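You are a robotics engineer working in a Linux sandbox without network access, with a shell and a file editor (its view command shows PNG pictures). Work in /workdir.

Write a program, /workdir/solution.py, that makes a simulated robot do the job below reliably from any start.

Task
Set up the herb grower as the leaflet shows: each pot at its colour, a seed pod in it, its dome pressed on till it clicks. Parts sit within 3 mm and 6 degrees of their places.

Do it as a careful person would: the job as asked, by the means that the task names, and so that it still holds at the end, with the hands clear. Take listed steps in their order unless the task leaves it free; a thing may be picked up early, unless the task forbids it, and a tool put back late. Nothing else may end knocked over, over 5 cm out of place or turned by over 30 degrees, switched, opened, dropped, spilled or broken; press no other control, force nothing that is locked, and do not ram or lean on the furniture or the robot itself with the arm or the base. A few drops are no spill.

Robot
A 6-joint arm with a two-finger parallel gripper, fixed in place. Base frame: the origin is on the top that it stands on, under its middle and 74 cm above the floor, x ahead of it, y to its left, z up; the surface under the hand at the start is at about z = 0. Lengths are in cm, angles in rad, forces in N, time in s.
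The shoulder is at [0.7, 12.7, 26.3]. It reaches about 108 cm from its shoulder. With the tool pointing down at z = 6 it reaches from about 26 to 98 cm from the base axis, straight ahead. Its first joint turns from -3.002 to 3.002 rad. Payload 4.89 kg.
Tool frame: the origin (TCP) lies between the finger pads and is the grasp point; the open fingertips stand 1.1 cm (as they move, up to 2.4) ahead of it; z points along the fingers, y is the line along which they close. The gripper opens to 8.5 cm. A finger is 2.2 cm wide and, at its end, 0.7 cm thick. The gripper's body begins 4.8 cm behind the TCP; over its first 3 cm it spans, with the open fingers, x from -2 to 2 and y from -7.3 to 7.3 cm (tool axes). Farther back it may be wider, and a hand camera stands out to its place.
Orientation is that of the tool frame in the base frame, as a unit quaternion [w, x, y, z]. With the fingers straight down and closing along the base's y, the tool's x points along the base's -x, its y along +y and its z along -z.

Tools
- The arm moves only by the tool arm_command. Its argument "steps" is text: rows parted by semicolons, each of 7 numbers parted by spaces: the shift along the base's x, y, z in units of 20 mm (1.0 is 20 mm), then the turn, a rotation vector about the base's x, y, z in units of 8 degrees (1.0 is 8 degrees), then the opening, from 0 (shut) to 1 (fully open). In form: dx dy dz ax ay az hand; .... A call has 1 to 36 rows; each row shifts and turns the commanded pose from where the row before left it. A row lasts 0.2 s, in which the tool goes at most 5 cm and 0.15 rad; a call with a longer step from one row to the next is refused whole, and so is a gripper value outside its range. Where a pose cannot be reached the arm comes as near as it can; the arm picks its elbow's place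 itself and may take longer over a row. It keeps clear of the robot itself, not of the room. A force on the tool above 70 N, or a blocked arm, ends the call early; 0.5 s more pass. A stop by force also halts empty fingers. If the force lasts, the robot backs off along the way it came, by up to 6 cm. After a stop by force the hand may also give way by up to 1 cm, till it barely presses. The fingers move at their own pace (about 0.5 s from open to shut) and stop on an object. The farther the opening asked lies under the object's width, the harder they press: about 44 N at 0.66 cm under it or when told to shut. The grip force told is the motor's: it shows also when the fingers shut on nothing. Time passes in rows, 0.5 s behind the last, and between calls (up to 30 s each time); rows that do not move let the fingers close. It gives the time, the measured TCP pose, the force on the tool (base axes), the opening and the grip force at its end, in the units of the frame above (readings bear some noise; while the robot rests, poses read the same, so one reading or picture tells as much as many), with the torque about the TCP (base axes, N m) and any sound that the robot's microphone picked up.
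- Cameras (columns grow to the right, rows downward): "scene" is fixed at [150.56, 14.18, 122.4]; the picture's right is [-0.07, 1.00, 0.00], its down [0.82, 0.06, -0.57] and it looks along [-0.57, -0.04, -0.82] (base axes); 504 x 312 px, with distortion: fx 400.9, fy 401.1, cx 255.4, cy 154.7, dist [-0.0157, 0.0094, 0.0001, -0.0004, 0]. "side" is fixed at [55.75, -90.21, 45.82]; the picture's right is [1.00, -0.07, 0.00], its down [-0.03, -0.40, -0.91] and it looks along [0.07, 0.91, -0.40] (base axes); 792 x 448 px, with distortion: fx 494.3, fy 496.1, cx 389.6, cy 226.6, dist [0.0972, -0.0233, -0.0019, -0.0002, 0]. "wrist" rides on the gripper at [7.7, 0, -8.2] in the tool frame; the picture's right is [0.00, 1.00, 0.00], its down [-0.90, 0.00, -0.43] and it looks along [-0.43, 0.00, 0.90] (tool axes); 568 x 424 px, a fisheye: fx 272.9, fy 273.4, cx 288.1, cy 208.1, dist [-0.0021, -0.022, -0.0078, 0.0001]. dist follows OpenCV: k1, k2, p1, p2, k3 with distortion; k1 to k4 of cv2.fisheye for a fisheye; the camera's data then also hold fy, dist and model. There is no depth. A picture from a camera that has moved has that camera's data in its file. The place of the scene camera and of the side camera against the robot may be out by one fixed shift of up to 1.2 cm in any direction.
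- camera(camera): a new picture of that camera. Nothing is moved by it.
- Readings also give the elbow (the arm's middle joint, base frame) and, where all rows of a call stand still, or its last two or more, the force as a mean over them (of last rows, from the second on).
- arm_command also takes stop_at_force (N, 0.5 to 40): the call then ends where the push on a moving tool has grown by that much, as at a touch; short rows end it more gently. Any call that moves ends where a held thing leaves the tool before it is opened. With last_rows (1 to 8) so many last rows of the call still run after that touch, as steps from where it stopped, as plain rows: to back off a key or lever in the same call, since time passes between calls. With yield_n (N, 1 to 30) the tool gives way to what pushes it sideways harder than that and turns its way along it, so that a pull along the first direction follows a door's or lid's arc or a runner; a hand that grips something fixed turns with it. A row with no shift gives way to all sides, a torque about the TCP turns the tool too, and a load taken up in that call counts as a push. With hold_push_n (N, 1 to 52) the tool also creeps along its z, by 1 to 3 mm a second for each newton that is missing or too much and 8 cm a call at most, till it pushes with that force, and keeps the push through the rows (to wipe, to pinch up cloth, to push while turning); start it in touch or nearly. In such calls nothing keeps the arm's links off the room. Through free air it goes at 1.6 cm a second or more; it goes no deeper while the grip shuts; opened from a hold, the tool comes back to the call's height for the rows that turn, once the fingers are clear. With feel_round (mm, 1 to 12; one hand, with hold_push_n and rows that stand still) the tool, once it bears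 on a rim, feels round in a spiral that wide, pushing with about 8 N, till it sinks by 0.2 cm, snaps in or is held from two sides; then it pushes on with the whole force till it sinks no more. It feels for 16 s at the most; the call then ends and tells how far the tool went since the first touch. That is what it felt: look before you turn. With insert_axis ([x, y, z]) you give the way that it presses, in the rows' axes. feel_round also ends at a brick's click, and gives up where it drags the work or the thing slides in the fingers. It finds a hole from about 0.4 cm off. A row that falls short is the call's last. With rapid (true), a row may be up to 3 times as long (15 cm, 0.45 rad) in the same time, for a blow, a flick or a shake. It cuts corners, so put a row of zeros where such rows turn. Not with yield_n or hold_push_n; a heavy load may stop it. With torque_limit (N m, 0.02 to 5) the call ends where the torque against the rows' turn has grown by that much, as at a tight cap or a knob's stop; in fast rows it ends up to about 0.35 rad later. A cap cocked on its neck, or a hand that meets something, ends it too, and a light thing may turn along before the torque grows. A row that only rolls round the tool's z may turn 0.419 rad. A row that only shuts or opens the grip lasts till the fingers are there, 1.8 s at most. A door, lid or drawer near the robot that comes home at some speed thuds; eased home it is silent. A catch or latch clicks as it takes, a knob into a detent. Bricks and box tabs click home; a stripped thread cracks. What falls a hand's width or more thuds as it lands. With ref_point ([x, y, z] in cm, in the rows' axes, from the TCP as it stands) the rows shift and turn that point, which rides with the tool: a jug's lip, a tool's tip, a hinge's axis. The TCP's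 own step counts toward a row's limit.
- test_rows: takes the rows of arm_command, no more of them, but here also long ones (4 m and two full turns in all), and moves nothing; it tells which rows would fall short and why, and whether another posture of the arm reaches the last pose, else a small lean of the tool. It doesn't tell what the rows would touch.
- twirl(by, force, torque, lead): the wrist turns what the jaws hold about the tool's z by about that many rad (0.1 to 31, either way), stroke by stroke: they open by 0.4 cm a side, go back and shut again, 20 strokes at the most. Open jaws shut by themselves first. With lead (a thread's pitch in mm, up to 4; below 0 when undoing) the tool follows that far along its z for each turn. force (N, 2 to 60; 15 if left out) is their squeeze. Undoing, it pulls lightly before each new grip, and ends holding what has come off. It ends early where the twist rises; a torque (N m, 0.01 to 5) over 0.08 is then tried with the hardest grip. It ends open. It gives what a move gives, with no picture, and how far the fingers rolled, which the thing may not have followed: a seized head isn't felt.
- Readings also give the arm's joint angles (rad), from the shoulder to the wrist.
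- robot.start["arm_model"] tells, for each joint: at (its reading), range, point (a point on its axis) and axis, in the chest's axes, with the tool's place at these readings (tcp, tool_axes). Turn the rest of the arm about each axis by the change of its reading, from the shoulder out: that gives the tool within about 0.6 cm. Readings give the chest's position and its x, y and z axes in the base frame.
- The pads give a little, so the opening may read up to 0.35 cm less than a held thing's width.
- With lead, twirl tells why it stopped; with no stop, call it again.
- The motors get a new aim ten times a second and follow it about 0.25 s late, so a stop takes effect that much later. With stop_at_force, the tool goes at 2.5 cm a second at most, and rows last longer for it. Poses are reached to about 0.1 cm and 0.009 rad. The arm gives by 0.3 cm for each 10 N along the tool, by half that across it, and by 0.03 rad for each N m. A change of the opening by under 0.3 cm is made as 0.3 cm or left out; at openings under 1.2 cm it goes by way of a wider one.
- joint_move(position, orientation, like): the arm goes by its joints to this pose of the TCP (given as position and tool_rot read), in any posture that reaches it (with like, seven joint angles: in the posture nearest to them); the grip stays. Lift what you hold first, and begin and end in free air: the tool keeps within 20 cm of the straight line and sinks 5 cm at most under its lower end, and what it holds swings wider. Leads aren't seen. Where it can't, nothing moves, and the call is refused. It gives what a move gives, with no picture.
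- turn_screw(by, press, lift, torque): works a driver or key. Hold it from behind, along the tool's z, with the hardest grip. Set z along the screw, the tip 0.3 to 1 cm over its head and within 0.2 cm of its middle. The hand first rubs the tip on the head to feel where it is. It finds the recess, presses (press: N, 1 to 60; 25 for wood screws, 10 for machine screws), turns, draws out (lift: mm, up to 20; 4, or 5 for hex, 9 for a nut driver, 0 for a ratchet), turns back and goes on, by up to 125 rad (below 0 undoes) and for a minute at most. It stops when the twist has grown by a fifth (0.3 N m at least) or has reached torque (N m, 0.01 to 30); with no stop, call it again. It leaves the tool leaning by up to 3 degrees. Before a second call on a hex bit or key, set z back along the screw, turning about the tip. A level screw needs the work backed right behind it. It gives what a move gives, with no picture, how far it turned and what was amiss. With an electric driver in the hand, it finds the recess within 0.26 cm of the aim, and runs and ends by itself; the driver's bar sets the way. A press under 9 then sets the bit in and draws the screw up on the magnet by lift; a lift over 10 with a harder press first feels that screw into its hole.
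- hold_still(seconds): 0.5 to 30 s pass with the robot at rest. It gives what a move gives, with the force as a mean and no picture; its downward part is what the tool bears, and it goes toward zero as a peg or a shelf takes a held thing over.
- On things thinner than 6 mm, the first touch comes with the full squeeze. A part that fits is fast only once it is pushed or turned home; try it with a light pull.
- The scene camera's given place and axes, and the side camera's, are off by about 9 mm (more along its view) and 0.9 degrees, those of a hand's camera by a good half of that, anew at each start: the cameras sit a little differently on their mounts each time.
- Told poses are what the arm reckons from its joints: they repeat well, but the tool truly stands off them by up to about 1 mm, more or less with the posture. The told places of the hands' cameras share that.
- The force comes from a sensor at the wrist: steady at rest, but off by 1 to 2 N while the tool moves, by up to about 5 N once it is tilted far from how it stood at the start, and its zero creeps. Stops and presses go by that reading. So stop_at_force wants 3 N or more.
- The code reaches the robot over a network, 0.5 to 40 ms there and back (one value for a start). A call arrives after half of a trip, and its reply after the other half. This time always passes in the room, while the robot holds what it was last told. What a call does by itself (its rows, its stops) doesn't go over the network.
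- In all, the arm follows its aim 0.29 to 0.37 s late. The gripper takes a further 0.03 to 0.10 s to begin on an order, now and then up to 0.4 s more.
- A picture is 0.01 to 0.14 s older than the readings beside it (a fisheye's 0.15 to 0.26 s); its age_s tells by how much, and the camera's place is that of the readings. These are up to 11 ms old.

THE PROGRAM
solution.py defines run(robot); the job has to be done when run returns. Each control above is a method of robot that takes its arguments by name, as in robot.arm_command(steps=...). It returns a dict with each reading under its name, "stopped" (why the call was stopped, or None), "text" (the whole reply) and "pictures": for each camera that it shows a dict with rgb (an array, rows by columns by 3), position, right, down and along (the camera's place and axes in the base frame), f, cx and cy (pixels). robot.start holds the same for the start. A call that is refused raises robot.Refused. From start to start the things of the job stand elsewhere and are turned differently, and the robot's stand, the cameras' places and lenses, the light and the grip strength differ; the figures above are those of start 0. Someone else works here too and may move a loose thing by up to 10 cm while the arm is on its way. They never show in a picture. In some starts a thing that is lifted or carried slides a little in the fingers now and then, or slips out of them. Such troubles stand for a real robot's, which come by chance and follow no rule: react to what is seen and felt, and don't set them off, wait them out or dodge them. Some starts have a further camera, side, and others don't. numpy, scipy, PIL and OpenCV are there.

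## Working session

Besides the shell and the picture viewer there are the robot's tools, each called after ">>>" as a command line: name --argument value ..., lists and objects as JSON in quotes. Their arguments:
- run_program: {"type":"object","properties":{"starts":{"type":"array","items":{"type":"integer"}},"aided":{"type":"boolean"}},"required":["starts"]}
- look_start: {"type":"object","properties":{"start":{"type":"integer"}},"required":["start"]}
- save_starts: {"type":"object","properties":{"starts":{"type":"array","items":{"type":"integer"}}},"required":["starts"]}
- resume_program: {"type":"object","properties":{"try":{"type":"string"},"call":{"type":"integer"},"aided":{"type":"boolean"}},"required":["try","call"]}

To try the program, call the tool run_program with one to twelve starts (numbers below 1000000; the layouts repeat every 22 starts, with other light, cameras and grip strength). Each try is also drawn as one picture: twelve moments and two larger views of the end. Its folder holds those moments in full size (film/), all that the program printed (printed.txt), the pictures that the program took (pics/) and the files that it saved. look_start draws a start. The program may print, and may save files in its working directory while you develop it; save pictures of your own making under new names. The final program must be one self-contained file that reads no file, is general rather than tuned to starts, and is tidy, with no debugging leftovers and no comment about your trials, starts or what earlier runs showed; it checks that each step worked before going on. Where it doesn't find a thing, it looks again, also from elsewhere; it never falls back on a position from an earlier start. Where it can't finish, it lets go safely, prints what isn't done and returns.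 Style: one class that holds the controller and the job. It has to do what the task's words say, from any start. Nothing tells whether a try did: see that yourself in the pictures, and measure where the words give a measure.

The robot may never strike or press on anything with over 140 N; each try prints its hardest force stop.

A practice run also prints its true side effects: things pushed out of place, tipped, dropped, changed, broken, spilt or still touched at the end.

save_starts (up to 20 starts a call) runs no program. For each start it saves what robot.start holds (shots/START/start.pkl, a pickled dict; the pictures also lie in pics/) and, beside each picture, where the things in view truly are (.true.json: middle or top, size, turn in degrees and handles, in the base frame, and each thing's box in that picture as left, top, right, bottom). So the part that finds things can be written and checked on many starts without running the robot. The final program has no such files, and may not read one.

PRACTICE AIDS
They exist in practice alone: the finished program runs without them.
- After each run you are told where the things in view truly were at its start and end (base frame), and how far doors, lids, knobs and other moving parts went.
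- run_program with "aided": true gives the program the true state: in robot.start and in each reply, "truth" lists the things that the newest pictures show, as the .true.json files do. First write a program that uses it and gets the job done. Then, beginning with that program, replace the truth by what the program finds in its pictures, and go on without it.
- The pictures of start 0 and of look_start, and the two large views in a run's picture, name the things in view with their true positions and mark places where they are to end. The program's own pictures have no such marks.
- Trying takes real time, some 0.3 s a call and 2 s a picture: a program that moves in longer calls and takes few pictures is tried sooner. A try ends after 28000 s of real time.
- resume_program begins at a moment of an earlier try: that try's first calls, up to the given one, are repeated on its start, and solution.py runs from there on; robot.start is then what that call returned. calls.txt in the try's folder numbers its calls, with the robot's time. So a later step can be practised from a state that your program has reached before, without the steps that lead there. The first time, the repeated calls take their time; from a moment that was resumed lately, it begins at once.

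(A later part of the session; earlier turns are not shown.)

```bash
cd /workdir && wc -l src/*.py && cat build.sh && cat src/a_geometry.py src/b_parts.py
```

```text
  207 src/a_geometry.py
  218 src/b_parts.py
  200 src/c_camera.py
  275 src/d_finding.py
  226 src/e_arm.py
  197 src/f_seeing.py
  340 src/g_job.py
 1663 total
#!/bin/bash
# ./build.sh -> development build with logging; ./build.sh final -> the plain program
cd /workdir; cat src/*.py > solution.py; [ "$1" = final ] || cat dev.py >> solution.py; python3 -m py_compile solution.py && wc -l solution.py
from types import SimpleNamespace as Record

import cv2
import numpy as np
from numpy.linalg import inv as inverse
from scipy.linalg import block_diag
from scipy.optimize import linear_sum_assignment
from scipy.spatial.distance import cdist
from scipy.spatial.transform import Rotation

# ---------------------------------------------------------------- geometry (cm, rad)

X, Y, Z = np.eye(3)


def unit(v):
    v = np.asarray(v, float)
    return v / (np.linalg.norm(v, axis=-1, keepdims=True) + 1e-12)


def turn(vector):
    return cv2.Rodrigues(np.asarray(vector, float))[0]


def turn_vector(matrix):
    return Rotation.from_matrix(matrix).as_rotvec()


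def pose(position=(0, 0, 0), rotation=None):
    matrix = np.eye(4)
    matrix[:3, 3] = position
    if rotation is not None:
        matrix[:3, :3] = rotation
    return matrix


def apply(frame, points):
    return np.asarray(points, float) @ frame[:3, :3].T + frame[:3, 3]


def shifted(frame, offset):
    return pose(frame[:3, 3] + offset, frame[:3, :3])


def backed(tool, length):
    return shifted(tool, -length * tool[:3, 2])


def swung(frame, pivot, vector):
    """This pose, turned about a point."""
    return pose(pivot, turn(vector)) @ pose(-pivot) @ frame


def axes(z_axis, x_hint):
    """The rotation with this z axis whose x axis lies nearest to the hint."""
    z_axis = unit(z_axis)
    x_axis = unit(x_hint - z_axis * np.dot(x_hint, z_axis))
    return np.column_stack([x_axis, np.cross(z_axis, x_axis), z_axis])


def heading(angle):
    return np.array([np.cos(angle), np.sin(angle), 0.0])


def bearing(vector):
    return np.arctan2(vector[1], vector[0])


def angle_between(a, b):
    return np.arctan2(np.linalg.norm(np.cross(a, b)), np.dot(a, b))


def distance(a, b):
    """Shift and turn between two poses."""
    return np.linalg.norm(a[:3, 3] - b[:3, 3]), np.linalg.norm(turn_vector(a[:3, :3] @ b[:3, :3].T))


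def grid(*ranges):
    return np.stack(np.meshgrid(*ranges, indexing="ij"), -1).reshape(-1, len(ranges))


# ---------------------------------------------------------------- shapes

def rectangle(half_x, half_y, x=0.0, y=0.0, radius=0.0):
    corners = np.array([(1, 1), (-1, 1), (-1, -1), (1, -1)], float)
    if not radius:
        return corners * (half_x, half_y) + (x, y)
    arcs = [corner * (half_x - radius, half_y - radius) + radius * heading((k + part) * np.pi / 2)[:2]
            for k, corner in enumerate(corners) for part in np.linspace(0, 1, 4)]
    return np.array(arcs) + (x, y)


def keyed_rectangle(half_x, half_y, cut, y=0.0):
    corners = rectangle(half_x, half_y, 0, y)
    return np.vstack([corners[0] - (0, cut), corners[0] - (cut, 0), corners[1:]])


def circle(radius, x=0.0, y=0.0, count=36):
    angles = np.arange(count) * 2 * np.pi / count
    return np.column_stack([x + radius * np.cos(angles), y + radius * np.sin(angles)])


def plane_field(outline, holes=(), cell=0.04):
    """Signed distance to a polygon with holes, as a function of two coordinate arrays."""
    low, high = outline.min(0) - 0.5, outline.max(0) + 0.5
    mask = np.zeros(tuple(np.ceil((high - low) / cell).astype(int)[::-1] + 1), np.uint8)
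    for polygon, value in [(outline, 1)] + [(hole, 0) for hole in holes]:
        cv2.fillPoly(mask, [np.round((polygon - low) / cell * 16).astype(np.int32)], value, shift=4)
    table = cell * (cv2.distanceTransform(1 - mask, cv2.DIST_L2, 5)
                    - np.maximum(cv2.distanceTransform(mask, cv2.DIST_L2, 5) - 1, 0))

    def field(u, v):
        near_u, near_v = np.clip(u, low[0], high[0]), np.clip(v, low[1], high[1])
        rows, columns = ((near_v - low[1]) / cell + 0.5).astype(int), ((near_u - low[0]) / cell + 0.5).astype(int)
        return table[rows, columns] + np.hypot(u - near_u, v - near_v)
    return field


def prism(outline, bottom, top, holes=(), cell=0.04):
    flat = plane_field(outline, holes, cell)

    def field(points):
        across = flat(points[..., 0], points[..., 1])
        along = np.abs(points[..., 2] - (bottom + top) / 2) - (top - bottom) / 2
        return np.minimum(np.maximum(across, along), 0) + np.hypot(np.maximum(across, 0), np.maximum(along, 0))
    return field


def line(start, end, step=0.4):
    """Samples of a straight edge: rows of point and tangent."""
    start, end = np.asarray(start, float), np.asarray(end, float)
    count = max(1, int(round(np.linalg.norm(end - start) / step)))
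    points = start + np.outer((np.arange(count) + 0.5) / count, end - start)
    return np.hstack([points, np.tile(unit(end - start), (count, 1))])


def loop(outline, z, step=0.4):
    return np.vstack([line((*a, z), (*b, z), step) for a, b in zip(outline, np.roll(outline, -1, 0))])


def ring(radius, z, count):
    spokes = np.column_stack([circle(1, count=count), np.zeros(count)])
    return np.hstack([spokes * radius + Z * z, np.cross(Z, spokes)])


def uprights(outline, bottom, top, step=0.4):
    return np.vstack([line((*corner, bottom), (*corner, top), step) for corner in outline])


def block_edges(outline, bottom, top, step=0.4):
    return [loop(outline, bottom, step), loop(outline, top, step), uprights(outline, bottom, top, step)]


def solid(fields, edges, **more):
    """A shape made of prisms, with the edges that it shows."""
    edges = np.vstack(edges)
    return Record(field=lambda points: np.minimum.reduce([field(points) for field in fields]),
                  edges=lambda eye: edges, skin=edges[::3, :3], round=False,
                  reach=np.linalg.norm(edges[:, :3], axis=1).max(), **more)


def lathed(profile, marks=(), count=40, **more):
    """A shape turned about z from a profile of (radius, height); marks are rings painted on it."""
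    profile = np.array(profile, float)
    flat = plane_field(np.vstack([profile, profile[::-1] * (-1, 1)]), cell=0.02)
    along = unit(np.diff(profile, axis=0))
    normals = np.column_stack([along[:, 1], -along[:, 0]])
    sharp = np.sum(along[1:] * along[:-1], axis=1) < 0.8
    spokes, rings = ring(1, 0, count)[:, :3], [ring(*joint, count) for joint in profile[1:-1]]

    def edges(eye):
        facing = (normals[:, :1] * (spokes @ eye - profile[:-1, :1]) + normals[:, 1:] * (eye[2] - profile[:-1, 1:])) > 0
        found = [ring(*mark, count // 2) for mark in marks]
        for k, joint in enumerate(rings):
            found.append(joint[(facing[k] | facing[k + 1]) if sharp[k] else (facing[k] != facing[k + 1])])
        for (r0, z0), (r1, z1), normal in zip(profile[:-1], profile[1:], normals):
            if normal[0] > 0.05:
                cosine = (r0 - normal[1] / normal[0] * (eye[2] - z0)) / (np.hypot(*eye[:2]) + 1e-9)
                for side in (-1, 1) if abs(cosine) < 1 else ():
                    spoke = heading(bearing(eye) + side * np.arccos(cosine))
                    found.append(line(spoke * r0 + Z * z0, spoke * r1 + Z * z1, 0.25))
        return np.vstack(found)

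    skin = np.vstack([joint[::3, :3] for joint in rings])
    return Record(field=lambda points: flat(np.hypot(points[..., 0], points[..., 1]), points[..., 2]),
                  edges=edges, skin=skin, round=True, reach=np.linalg.norm(skin, axis=1).max(), **more)


def excerpt(shape, point, radius):
    """A shape with only those of its edges that lie near a point."""
    def edges(eye):
        every = shape.edges(eye)
        return every[np.linalg.norm(every[:, :3] - point, axis=1) < radius]
    return Record(**{**vars(shape), "edges": edges})


def centre_of(shape, frame):
    return apply(frame, (shape.skin.min(0) + shape.skin.max(0)) / 2)


def lowest(shape, frame):
    return apply(frame, shape.skin)[:, 2].min()


def highest(shape, frame):
    return apply(frame, shape.skin)[:, 2].max()



# ---------------------------------------------------------------- the hand

FULL_GAP = 8.5


def fingertip(gap):
    """How far the fingertips stand ahead of the TCP at this opening."""
    return np.sqrt(5.7 ** 2 - (gap / 2 - 0.5) ** 2) - 3.25


def hand_balls(gap):
    """Balls (centre, radius) that cover the hand and its camera, in the tool's axes."""
    half, tip = gap / 2, fingertip(gap)
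    finger = [(x, half + 0.35, tip - back, 0.35) for x in (-0.8, 0, 0.8) for back in (0.3, 1, 1.8, 2.6, 3.4)]
    finger += [(x, half + 0.85, tip - back, 0.5) for x in (-0.35, 0.35) for back in (1.3, 2.2, 3.1)]
    finger += [(x, half + out, tip - back, 1.1) for x in (-0.8, 0.8) for out, back in ((1.2, 4.7), (2.1, 5.6))]
    finger += [(x, y, -6.3, 1.4) for x in (-0.6, 0.6) for y in (1, 2.8, 4.2 + 0.2 * gap)]
    body = [(0, 0, -11, 3.9), (0, 0, -14.5, 3.9), (0, 0, -19, 4.3), (0, 0, -24, 5.5), (-4.3, 0, -9, 1.8)]
    camera = [(8.5, -1.5, -10, 2.6), (8.5, 1.5, -10, 2.6), (5, 0, -12, 2.2)]
    return np.vstack([finger, np.array(finger) * (1, -1, 1, 1), body, camera])


def stand_shape():
    """The plate and the column that the arm is mounted on."""
    plate = rectangle(25, 17, -10, -4)
    return solid([prism(plate, 0, 10.6, cell=0.2), prism(circle(8.5, 6), 0, 34, cell=0.2)], block_edges(plate, 0, 10.6, 2))


# ---------------------------------------------------------------- the kit and what else stands on the table

DECK_HOLES = [(-10.5 + 6 * k, 0.8) for k in range(4)]
GAUGE_HOLE = (12.2, -0.8)
LABEL_ROW = -2.9
SOCKET, SOCKET_DEPTH = (0.0, 4.6), 3.5
LAMP_CAP, CAP_DEPTH = (0.0, 3.1), 3.0
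POST_LENGTH, DOME_HEIGHT = 20.0, 3.4
MAT_TOP, RAIL_TOP = 0.8, 1.6
FLOORS = (0.0, MAT_TOP, RAIL_TOP, 7.0)
PERCHES = (3.2, 7.0, 8.6)  # a part may fall on the lamp or into a hole, on the base or the deck, or on a pot


def base_shape():
    wall, socket = rectangle(15, 6.5, radius=0.8), rectangle(0.83, 0.83, *SOCKET)
    recess, tank = keyed_rectangle(14.2, 4.2, 1.6, -1.5), rectangle(13.7, 3.7, 0, -1.5)
    return solid([prism(wall, 0, 1), prism(wall, 0, 6.2, [tank, socket]), prism(wall, 0, 7, [recess, socket])],
                 [loop(wall, 7), loop(wall, 0), loop(recess, 7), loop(recess, 6.2), loop(tank, 6.2), loop(tank, 1),
                  loop(socket, 7, 0.2)])


def deck_shape():
    board = keyed_rectangle(14.1, 4.1, 1.55)
    holes = [circle(2.0, *centre) for centre in DECK_HOLES] + [circle(0.75, *GAUGE_HOLE, count=16)]
    labels = [rectangle(2.4, 0.9, x, LABEL_ROW) for x, _ in DECK_HOLES]
    return solid([prism(board, 0, 0.8, holes)], [loop(board, 0)] + [loop(part, 0.8) for part in [board] + holes + labels])


def lamp_shape():
    bar, cap = rectangle(12.47, 2.17, 0, -2.2, 0.4), rectangle(1.38, 1.38, *LAMP_CAP)
    neck = [line((side * 1.05, 0, 1.4), (side * 1.05, 1.6, 1.4)) for side in (-1, 1)]
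    return solid([prism(bar, 0.25, 1.2), prism(bar * (0.98, 0.9) - (0, 0.22), 0, 1.4), prism(cap, 0, 3.6),
                  prism(rectangle(1.05, 2, 0, 1), 0.1, 1.4)],
                 [loop(bar, 1.2), loop(bar, 0.25)] + block_edges(cap, 0, 3.6, 0.2) + neck)


def post_shape():
    section = rectangle(0.8, 0.8)
    return solid([prism(section, 0, POST_LENGTH)],
                 [loop(section, 0, 0.15), loop(section, POST_LENGTH, 0.15), uprights(section, 0, POST_LENGTH)])


def dome_shape():
    """The dome is clear: of all its edges only the shoulder and the rim show."""
    shape = lathed([(0, 0), (2.43, 0), (2.43, 0.15), (2.3, 0.3), (2.22, 2.25), (2.14, 2.8), (1.2, 3.2),
                    (0.3, DOME_HEIGHT), (0, DOME_HEIGHT)])
    edges = np.vstack([ring(2.14, 2.8, 40), ring(2.43, 0.1, 40), ring(2.07, 0, 40)])
    shape.edges = lambda eye: edges
    return shape


def leaflet_shape():
    wedge = prism(np.array([(0, 0), (18.7, 0), (14.5, 27), (0, 0.5)]), -21, 21, cell=0.1)
    corners = np.array([(-21, 0, 0.5), (21, 0, 0.5), (21, 14.5, 27), (-21, 14.5, 27)])
    panel = [line(a, b, 0.8) for a, b in zip(corners, np.roll(corners, -1, 0))]
    return solid([lambda points: wedge(points[..., [1, 2, 0]])],
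                 panel + [line((x, 0, 0.3), (x, 18.7, 0.3), 0.8) for x in (-21, 21)])


def resting(shape, tilt, level, period=2 * np.pi, floors=(0.4,)):
    """A way to lie on the table: it is looked for by its edges at this level above any of the floors."""
    rotation = turn(Y * np.radians(tilt))
    frame = pose(-Z * (shape.skin @ rotation[2]).min(), rotation)
    return Record(shape=shape, pose=frame, level=level, period=period, floors=floors)


def grip(height, lean, width, slack, squeeze, bite=0.0, corner=0.0, at=(0, 0), turned=0.0, drop=0.0, rolls=(0,),
         cost=0.0):
    """A way to hold a thing, from its top and leaning by so many degrees about the line of closing.

    The point at this height lies bite behind the fingertips, and corner tells how far towards the pads' lower corner.
    The thing is let go drop above its seat. The closing fingers may roll it by any of rolls."""
    lean = np.radians(lean)
    rotation = turn(Z * turned) @ turn(Y * lean) @ np.diag([-1.0, 1, -1])
    pad = (-1.1 * corner * np.sign(lean), 0, fingertip(width) - bite)
    rise = 0 if bite else 1.1 * (1 - corner) * abs(np.sin(lean))
    return Record(pose=pose((*at, height + rise) - rotation @ pad, rotation), width=width, shut=width - squeeze,
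                  opening=min(width + slack, FULL_GAP), drop=drop, rolls=rolls, cost=cost, lean=lean)


def end_grip(length):
    """A way to take a thing that lies along a wall: by its two ends."""
    hold = grip(0, 0, length, 1.6, 0.35, bite=0.6, cost=2)
    hold.pose = pose(length / 2 * Z, turn(X * np.pi / 2)) @ hold.pose
    return hold


def spins(count):
    return [pose(rotation=turn(Z * 2 * np.pi * k / count)) for k in range(count)]


def both_ways(*leans):
    return sorted({side * lean for lean in leans for side in (-1, 1)})


def kind(name, shape, tint, tolerance, rests, count=1, depth=0.0, grips=(), moving_grips=(), margin=0.0, twins=1):
    """A kind of thing on the table.

    Tint is its colour against the table's: logarithms of red and blue over green, and of the brightness. Depth is how
    far it goes in from the rim of its seat. Moving grips serve only to lay it down elsewhere. It looks the same in so
    many twin poses about its z."""
    return Record(name=name, shape=shape, tint=np.array(tint), tolerance=np.array(tolerance), rests=rests, count=count,
                  depth=depth, grips=list(grips), moving_grips=list(moving_grips), margin=margin,
                  twins=spins(24 if shape.round else twins))


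def pot_kind(colour, tint):
    shape = lathed([(0, 0), (1.517, 0), (1.965, 3.58), (2.45, 3.58), (2.45, 3.86), (2.03, 3.86), (2.03, 5.2), (0, 5.2)],
                   marks=[(1.78, 5.2)])
    grips = [grip(4.0, lean, 4.06, 2.0, 0.35, corner=min(1, abs(lean) / 35), drop=0.4) for lean in both_ways(0, 15, 30, 40, 50)]
    moving = [grip(height, lean, width, slack, 0.4, bite=0.4, cost=cost) for lean in both_ways(50, 75, 100, 125, 140, 165)
              for height, width, slack, cost in ((1.8, 3.7, 2.0, 0), (1.0, 3.5, 0.9, 1))] + [end_grip(5.2)]
    return kind(colour + " pot", shape, tint, (0.2, 0.25, 0.9),
                [resting(shape, 0, 4.8, 0), resting(shape, 75.4, 2.2), resting(shape, 180, 5.2, 0)], 1, 3.58, grips, moving)


def pod_kind():
    shape = lathed([(0, 0), (1.165, 0), (1.66, 5.4), (0, 5.4)], marks=[(0.37, 5.4)])
    grips = [grip(3.9, lean, 3.25, 2.0, 0.35, corner=min(1, abs(lean) / 35), drop=1.3) for lean in both_ways(0, 15, 30)]
    grips += [grip(3.0, lean, 3.25, 2.0, 0.35, corner=0.1, drop=2.2, cost=0.5) for lean in both_ways(45, 55)]
    moving = [grip(3.0, lean, 3.05, 2.0, 0.35, bite=0.5 - abs(np.cos(np.radians(lean)))) for lean in both_ways(70, 90, 110, 135)]
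    moving.append(end_grip(5.4))
    return kind("pod", shape, (0.1, -0.04, -0.5), (0.04, 0.08, 0.4),
                [resting(shape, 0, 5.4, 0), resting(shape, 84.8, 1.5), resting(shape, 180, 5.4, 0)], 4, 4.8, grips, moving)


def dome_kind():
    shape = dome_shape()
    grips = [grip(0.9, lean, 4.52, 1.8, 0.35, corner=min(1, abs(lean) / 35)) for lean in both_ways(0, 15, 30)]
    moving = [grip(0.7, lean, 4.6, 1.8, 0.35, bite=0.3 - 1.1 * abs(np.cos(np.radians(lean))) * (abs(lean) > 150))
              for lean in both_ways(60, 90, 128, 135, 142, 160, 180)]
    return kind("dome", shape, (-0.19, 0.16, 0.32), (0.035, 0.06, 0.17),
                [resting(shape, 0, 1.2, 0), resting(shape, 180, 3.3, 0)], 4, 1.3, grips, moving)


def gauge_kind():
    head = [(0.7, 4.95), (1.1, 4.95), (1.1, 5.47), (0.7, 5.47), (0.7, 9.2), (0, 9.2)]
    shape = lathed([(0, 0), (0.7, 0)] + head, count=24)
    in_cup = lathed([(0, 0), (1.27, 0), (1.27, 1.9), (0.7, 1.9)] + head, count=24)
    grips = [grip(6.2, lean, 1.4, 2.6, 0.35, corner=min(0.7, abs(lean) / 50)) for lean in both_ways(0, 15, 30, 40, 50)]
    moving = [grip(height, lean, 1.4, slack, 0.35, bite=0.5 - 1.1 * abs(np.cos(np.radians(lean))), cost=cost + extra)
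              for height, cost in ((3.3, 0), (6.9, 0.3), (1.0, 1), (8.4, 1)) for slack, extra in ((2.4, 0), (1.0, 1))
              for lean in both_ways(45, 65, 90, 115, 135)]
    return kind("gauge", shape, (-0.11, 0.15, 0.2), (0.1, 0.1, 0.3),
                [resting(in_cup, 0, 5.3, 0, (MAT_TOP,)), resting(shape, 85.4, 1.0)], 1, 4.95, grips, moving)


def deck_kind():
    """The deck is held by the web between two of its holes."""
    shape = deck_shape()
    grips = [grip(height, lean, 2.66, 2.6, 0.8, at=(x, 0.8), turned=side * np.pi / 2,
                  cost=abs(x + 1.5) / 3 + abs(lean) / 10 + 3 * height)
             for x in (-1.5, 4.5, -7.5) for side in (-1, 1) for lean in both_ways(0, 12, 24) for height in (-0.3, 0.15)]
    return kind("deck", shape, (-0.04, -0.1, 0.2), (0.1, 0.1, 0.25), [resting(shape, 0, 0.8, floors=(1.6, 0.3))], 1, 0.8,
                grips)


def post_kind():
    """The post is fitted with the hand aslant and the camera below, where it sees the foot and the socket."""
    shape = post_shape()
    grips = [grip(10, -45, 1.6, 2.0, 0.9, bite=-0.15), grip(12, -52, 1.6, 2.0, 0.9, bite=-0.1, cost=0.3)]
    moving = [grip(height, lean, 1.6, slack, 0.9, bite=bite - 1.1 * abs(np.cos(np.radians(lean))),
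                   rolls=both_ways(0, 0.15, 0.3, 0.45), cost=abs(height - 10) / 12 + cost)
              for height in (1.8, 5.5, 8, 10, 14, 18.2) for lean in both_ways(55, 70, 90, 110, 120, 135)
              for bite, slack, cost in ((0.62, 2.0, 0), (0.1, 1.2, 2))]
    return kind("post", shape, (-0.12, 0.14, 0.25), (0.08, 0.1, 0.2), [resting(shape, 90, 1.4, np.pi, (1.6, 0.3))], 1,
                SOCKET_DEPTH, grips, moving, twins=4)


def lamp_kind():
    shape = lamp_shape()
    grips = [grip(2.2, lean, 2.76, 2.0, 0.9, bite=1.3, at=LAMP_CAP, turned=side * np.pi / 2)
             for side in (-1, 1) for lean in both_ways(0, 12, 24, 36, 48)]
    return kind("lamp", shape, (-0.2, 0.2, 0.5), (0.08, 0.1, 0.2), [resting(shape, 0, 1.2, floors=(1.6, 0.3))], 1,
                CAP_DEPTH, grips)


def kit():
    """All that is looked for on the table, the large things first."""
    base, leaflet = base_shape(), leaflet_shape()
    kinds = [kind("base", base, (-0.41, 0.11, 0.1), (0.14, 0.1, 0.6), [resting(base, 0, 7, floors=(0,))]), deck_kind(),
             kind("leaflet", leaflet, (-0.15, 0.15, 0.3), (0.1, 0.1, 0.35), [resting(leaflet, 0, 0.4, floors=(0,))],
                  margin=1.0),
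             lamp_kind(), post_kind(), pot_kind("green", (-0.66, -0.39, -0.5)), pot_kind("purple", (0.28, 0.76, -0.3)),
             pot_kind("yellow", (0.04, -0.62, -0.3)), pot_kind("red", (0.7, 0.04, -0.5)), pod_kind(), dome_kind(),
             gauge_kind()]
    return {item.name: item for item in kinds}
```

```bash
cd /workdir && cat src/g_job.py
```

```text
    # ------------------------------------------------------------ choosing how to hold a part

    def ways(self, part, frame, tool_on_part, openings, rolls=(0,)):
        """Each tool pose that holds a part at this pose and can come and go freely, with its cost."""
        if part.shape.round and abs(frame[2, 2]) < 0.9:
            frame = pose(frame[:3, 3], axes(frame[:3, 2], Z))
        floor = np.clip(lowest(part.shape, frame), 0, MAT_TOP)
        ways = []
        for twin in part.kind.twins:
            for roll in rolls:
                tool = frame @ twin @ pose(rotation=turn(Z * roll)) @ tool_on_part
                if tool[2, 2] > -0.25 or abs(tool[2, 1]) > 0.35 + abs(roll):
                    continue
                path = [tool, backed(tool, 2), backed(tool, 7), shifted(tool, 3 * Z)]
                room = self.clearance(path, hand_balls(max(openings)), [part], floor)
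                if room > 0.03:
                    room = min(room, self.clearance([tool], hand_balls(min(openings)), [part], floor))
                if room > 0.03:
                    failures = sum(np.all(np.array(distance(tool, other)) < (2, 0.4)) for other in self.shunned)
                    cost = self.strain(tool) + 3 * abs(roll) + 2 * abs(tool[2, 1]) - min(room, 1.2) + 2 * failures
                    ways.append(Record(cost=cost, tool=tool, frame=frame @ twin, twin=twin))
        return ways

    def ways_to_put(self, part, hold, tool_on_part, targets):
        """Each way to bring a part that is held so to any of the targets, the cheapest first."""
        found = []
        for place in targets:
            frame = shifted(place.pose, hold.drop * Z * (place.rim is not None))
            for way in self.ways(part, frame, tool_on_part, (hold.width, hold.width + LET_GO)):
                way.cost, way.target = way.cost + place.cost, place
                if place.rim is not None:
                    eye = shifted(way.tool, part.kind.depth * Z) @ self.camera_in_tool
                    way.cost += sum(hidden_by(other.shape, other.pose, place.rim[None] + 0.2 * Z, eye[:3, 3], 0)[0]
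                                    for other in without(self.built, [part]))
                found.append(way)
        return sorted(found, key=lambda way: way.cost)

    def plan(self, part, frame, grips, targets):
        """The best way to take a part at this pose so that it can be brought to one of the targets, or None."""
        best = None
        for hold in grips:
            takes = self.ways(part, frame, hold.pose, (hold.width, hold.opening), hold.rolls)
            puts = takes and self.ways_to_put(part, hold, hold.pose, targets)
            if puts:
                take = min(takes, key=lambda way: way.cost)
                cost = hold.cost + take.cost + puts[0].cost
                if best is None or cost < best.cost:
                    best = Record(cost=cost, part=part, hold=hold, tool=take.tool)
        return best

    @staticmethod
    def seat_target(step):
        return target(step.support.pose @ step.place, rim=apply(step.support.pose, step.rim))

    def stopovers(self, part, step):
        """Poses on bare table in which a part can be laid down, and what it costs to fit it from there."""
        points, room = bare_spots(self.overview, self.table, self.outline, without(self.things, [part]))
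        cells = np.argwhere(room > 2.5)[::7]
        remoteness = np.abs(np.linalg.norm((points[tuple(cells.T)] - self.shoulder)[:, :2], axis=1) - 65)
        targets = []
        for rest in part.kind.rests if len(cells) else ():
            for yaw in np.arange(8 if rest.period else 1) * np.pi / 4:
                frame = pose(rotation=turn(Z * yaw)) @ rest.pose
                frame = shifted(frame, -centre_of(part.kind.shape, frame) * (1, 1, 0))
                covered = cells[:, None] + np.round(apply(frame, part.kind.shape.skin)[:, :2] / CELL).astype(int)
                least = room[tuple(np.clip(covered, 0, np.array(room.shape) - 1).T)].min(0)
                merit = np.minimum(least, 3) - remoteness / 20
                best = merit.argmax()
                frame = shifted(frame, points[tuple(cells[best])])
                onward = least[best] > 0.7 and self.plan(part, frame, part.kind.grips, [self.seat_target(step)])
                if onward:
                    targets.append(target(frame, onward.cost - merit[best]))
        if part.kind.name == "dome" and part.pose[2, 2] < 0:
            targets += [tipped for upright in targets for tipped in tipped_targets(upright)]
        return targets

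    # ------------------------------------------------------------ taking a part and letting it go

    def holding(self):
        """Whether the part taken is still between the fingers."""
        return self.squeeze > 3 and self.gap < self.held.hold.width + 0.8

    def take(self, plan):
        """Take a part as planned, and tell whether it came along."""
        part, hold, tool = plan.part, plan.hold, plan.tool
        self.opening = hold.opening
        if not self.travel(backed(plan.tool, 7)):
            self.shunned.append(plan.tool)
            return False
        views = []
        for back, pace in ((3, 0.5), (0, 0.3)):
            views.append(self.picture())
            if not self.track(part, views):
                self.follow([backed(plan.tool, 7)], 1.5)
                self.lose(part)
                return False
            ways = self.ways(part, part.pose, hold.pose, (hold.width, hold.opening), hold.rolls)
            ways = [way.tool for way in ways if np.all(np.array(distance(way.tool, tool)) < (1.5, 0.35))]
            if not ways:
                return False
            tool = min(ways, key=lambda way: distance(way, tool)[1])
            stopped = self.follow([backed(tool, back + 2.5), backed(tool, back)], (0.5, pace), stop_at_force=5)
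            if distance(self.tool, backed(tool, back))[0] > 0.5:
                self.shunned.append(plan.tool)
                self.follow([backed(tool, 7)], 1.5)
                return False
        if stopped:
            self.follow([shifted(self.tool, 0.25 * Z)])
        part.in_hand = part.as_taken = self.centred_in_hand(hold, inverse(self.tool) @ tool)
        part.origin, part.upward = part.pose, self.tool[2, :3]
        self.set_fingers(hold.shut)
        self.held, part.shape, part.hold = part, part.kind.shape, hold
        if self.holding():
            self.follow([shifted(self.tool, max(3, part.kind.depth + 0.5) * Z)], 0.8)
        else:
            self.shunned.append(plan.tool)
        return self.holding()

    @staticmethod
    def centred_in_hand(hold, miss):
        """How a part sits in the hand that misses its grip by this much; the closing fingers centre it."""
        return pose(miss[:3, 3] * (1, 0, 1)) @ inverse(hold.pose)

    def let_go(self):
        """Open the fingers a little and draw them back from the part."""
        part, self.held = self.held, None
        part.pose = self.tool @ part.in_hand
        self.set_fingers(max(part.hold.width, self.gap) + LET_GO)
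        self.follow([backed(self.tool, 6)], 1.5)

    def lay_down(self, targets):
        """Set the held part down on the table at the best of these poses, and look how it lies."""
        part = self.held
        for way in self.ways_to_put(part, part.hold, inverse(part.in_hand), targets)[:4]:
            above, *approach = [shifted(way.tool, offset) for offset in way.target.approach]
            if self.holding() and self.travel(above):
                self.follow(approach, (0.3, 0.12), stop_at_force=way.target.force)
                self.let_go()
                self.lose(part)
                return

    # ------------------------------------------------------------ fitting a part

    def insert(self, step):
        """Bring the held part into its seat, and tell whether it went in. If not, it is lifted well clear."""
        part = self.held
        ways = self.ways_to_put(part, part.hold, inverse(part.in_hand), [self.seat_target(step)])
        if not ways:
            return False
        above = shifted(ways[0].tool, (part.kind.depth - part.hold.drop + 5) * Z)
        if not self.travel(above):
            self.shunned.append(ways[0].tool)
            return False
        if self.lower_in(step, ways[0].twin):
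            return True
        self.follow([shifted(self.tool, max(0, above[2, 3] - self.tool[2, 3]) * Z)], 1.0)
        return False

    def lower_in(self, step, twin):
        """Lower the held part from above its seat. Where it meets the rim, the hand has felt how high the part
        hangs; it looks again and tries a little aside."""
        part, depth, drop = self.held, self.held.kind.depth, self.held.hold.drop
        aside, slides, stuck = np.zeros(3), SLIDES, False

        def goal(height):
            return shifted(seat @ twin @ inverse(part.in_hand), aside + height * Z)

        def look():
            view = self.picture()
            if not self.holding():
                return None
            self.track_held(view, slides)
            return self.track_seat(view, step)

        seat = look()
        if seat is None:
            return False
        self.follow([goal(depth + 3.5), goal(depth + 0.8)], 0.45, stop_at_force=4)
        for aside in PROBES:
            seat = look()
            if seat is None:
                return False
            self.hover(goal(depth + 0.6))
            self.clicked = False
            stopped = self.follow([goal(max(depth - 0.8, -0.5))], 0.12, stop_at_force=4)
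            if not stopped or self.tool[2, 3] < goal(depth - 0.45)[2, 3]:
                path = [goal(drop)] if drop else [goal(min(0.4, depth - 0.8)), goal(-0.6)]
                self.follow(path, (0.25, 0.12)[:len(path)], stop_at_force=10)
            height = self.tool[2, 3] - goal(0)[2, 3]
            past_rim = (self.tool @ part.as_taken)[2, 3] - seat[2, 3] < depth - 0.6
            self.note("height", height, aside)
            if not self.holding():
                return False
            if height < drop + max(0.4, (depth - drop) / 3) or (past_rim and stuck):
                return True
            if not past_rim:
                frame = self.tool @ (part.in_hand if height > depth - 0.45 else part.as_taken)
                part.in_hand = inverse(self.tool) @ shifted(frame, (seat[2, 3] + depth - frame[2, 3]) * Z)
                slides = (0,)
            stuck = past_rim
            self.follow([shifted(self.tool, (goal(depth + 0.6)[2, 3] - self.tool[2, 3]) * Z)], 0.5)
        return False

    def seated(self, part, step):
        """Look whether a part that has left the hand sits in its seat, from elsewhere too if that is in doubt."""
        name, seat, others = part.kind.name, step.support.pose @ step.place, without(self.things, [part])
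        play = 0.8 if name == "lamp" else 0.4  # the lamp's weight leans the post in its socket
        guesses = [(shifted(seat, rise * Z), 0.12 * bool(rise)) for rise in (0, 0.6, 1.2)]
        views = [self.picture()]
        for more in (name == "post", True):
            if more:
                views += self.look_at(centre_of(part.shape, seat), AROUND[1:], 0.6, 26, count=2)
            found = best_fit(part.shape, guesses, views, (0.15, 0.15, 0.05, 0.03, 0.03, 0.02), (3.1, 2, 1.3, 0.9), others)
            part.pose = found.pose
            self.note("seated", found, seat, paint(part, views, self.table, others))
            there = (found.score > 0.3 and paint(part, views, self.table, others) > 0.04 if part.shape.round
                     else found.score > (0.6 if name == "deck" else 0.4))
            offset = (found.pose - seat)[:3, 3]
            if there and abs(offset[2]) < 0.4 and np.linalg.norm(offset) < play and found.pose[2, 2] > 0.995:
                lean = 0.01 if name == "post" else 0.001
                part.pose = fit(part.shape, seat, views, (0.07, 0.07, 0.005, lean, lean, 0.01), (2, 1.3, 0.9), others).pose
                return True
        if not there:
            self.lose(part)
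        return False

    def press(self, dome):
        """Press on a dome with the closed fingertips, harder and harder, and tell whether it clicked."""
        top = apply(dome.pose, DOME_HEIGHT * Z) + (fingertip(0) + 0.7) * Z
        tools = [pose(top, axes(-Z, heading(angle))) for angle in np.arange(12) * np.pi / 6]
        tools = [tool for tool in tools if self.clearance([tool], hand_balls(0), [dome]) > 0.5]
        self.opening = 0.0
        if not tools or not self.travel(shifted(min(tools, key=lambda tool: distance(tool, self.tool)[1] + self.strain(tool)), 3 * Z)):
            return False
        self.hover(pose(top, self.tool[:3, :3]))
        if not self.follow([shifted(self.tool, -1.6 * Z)], 0.15, stop_at_force=8) and not self.clicked:
            self.follow([shifted(self.tool, 5 * Z)], 1.5)
            self.lose(dome)
            return False
        for force in (20, 30, 40):
            if not self.clicked:
                self.follow([shifted(self.tool, -2 * Z)], 0.15, stop_at_force=force)
        if not self.clicked:
            self.follow([self.tool] * 10, hold_push_n=52)
        self.follow([shifted(self.tool, 4 * Z)], 1.5)
        return self.clicked

    def fetch(self, step):
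        """Get a part for this step into the hand, laying it down elsewhere first where that is needed to fit it."""
        loose = without(self.known(step.name), self.built)
        if not loose:
            self.search(step.name)
            if not without(self.known(step.name), self.built):
                raise RuntimeError(f"no {step.name} was found")
            return False
        plans = [self.plan(part, part.pose, part.kind.grips, [self.seat_target(step)]) for part in loose]
        if any(plans):
            return self.take(min(filter(None, plans), key=lambda plan: plan.cost))
        for part in loose:
            targets = self.stopovers(part, step)
            plan = self.plan(part, part.pose, part.kind.grips + part.kind.moving_grips, targets)
            if plan:
                if self.take(plan):
                    self.lay_down(targets)
                return False
        self.lose(loose[0])
        return False

    def free_hand(self, step):
        """Lay down what the hand still holds; look for what it has lost."""
        part = self.held
        if part and self.holding():
            self.follow([self.raised(self.tool, self.carried(), 14)], 1.5)
            self.lay_down(self.stopovers(part, step) + [target(part.origin, 9.0)])
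        if self.held and not self.holding():
            self.let_go()
            self.lose(part)

    def install(self, name, support, place):
        """Fit a part of this kind at a place on its support, and return it."""
        item = self.kinds[name]
        rim = np.array(place) + (LAMP_CAP + (item.depth,) if name == "lamp" else item.depth * Z)
        step = Record(name=name, support=support, place=pose(place), rim=rim, extent=20 if name == "deck" else 8)
        for _ in range(TRIES):
            if self.held or self.fetch(step):
                part = self.held
                fitted = self.insert(step)
                if not fitted and self.holding():
                    self.find_base()
                    fitted = self.insert(step)
                over_seat = np.linalg.norm((self.tool @ part.in_hand - support.pose @ step.place)[:2, 3]) < 2
                if fitted or (over_seat and not self.holding()):
                    self.let_go()
                    if self.seated(part, step) and (name != "dome" or self.clicked or self.press(part)):
                        self.built.append(part)
                        return part
            self.free_hand(step)
        raise RuntimeError(f"the {name} could not be fitted")

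    # ------------------------------------------------------------ the job

    def work(self):
        self.take_stock()
        colours = self.read_labels()
        deck = self.install("deck", self.base, (0, -1.5, 6.2))
        self.install("gauge", deck, (*GAUGE_HOLE, 0.8 - 4.95))
        pots = [self.install(name, deck, (*hole, 0.8 - 3.58)) for name, hole in zip(colours, DECK_HOLES)]
        for pot in pots:
            self.install("pod", pot, (0, 0, 0.38))
        for pot in pots:
            self.install("dome", pot, (0, 0, 3.9))
        post = self.install("post", self.base, (*SOCKET, 7 - SOCKET_DEPTH))
        self.install("lamp", post, (-LAMP_CAP[0], -LAMP_CAP[1], POST_LENGTH - CAP_DEPTH))

    def leave(self):
        """Set down whatever is still held, and lift the hand clear."""
        if self.held:
            bottom = lowest(self.held.shape, self.tool @ self.held.in_hand)
            self.follow([shifted(self.tool, -bottom * Z)], 0.3, stop_at_force=4)
            self.let_go()
        self.follow([self.raised(self.tool, self.carried(), 36)])

    def not_done(self):
        """The parts that are not fitted yet."""
        fitted = [part.kind.name for part in self.built]
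        return [name for name, item in self.kinds.items() if item.grips for _ in range(item.count - fitted.count(name))]

    def note(self, *words):
        pass


def run(robot):
    gardener = Gardener(robot)
    try:
        gardener.work()
        print("The herb grower is set up.")
    except (RuntimeError, ValueError, robot.Refused) as trouble:
        print(f"Stopped: {trouble}. Not fitted: {', '.join(gardener.not_done())}.")
    finally:
        gardener.leave()
```

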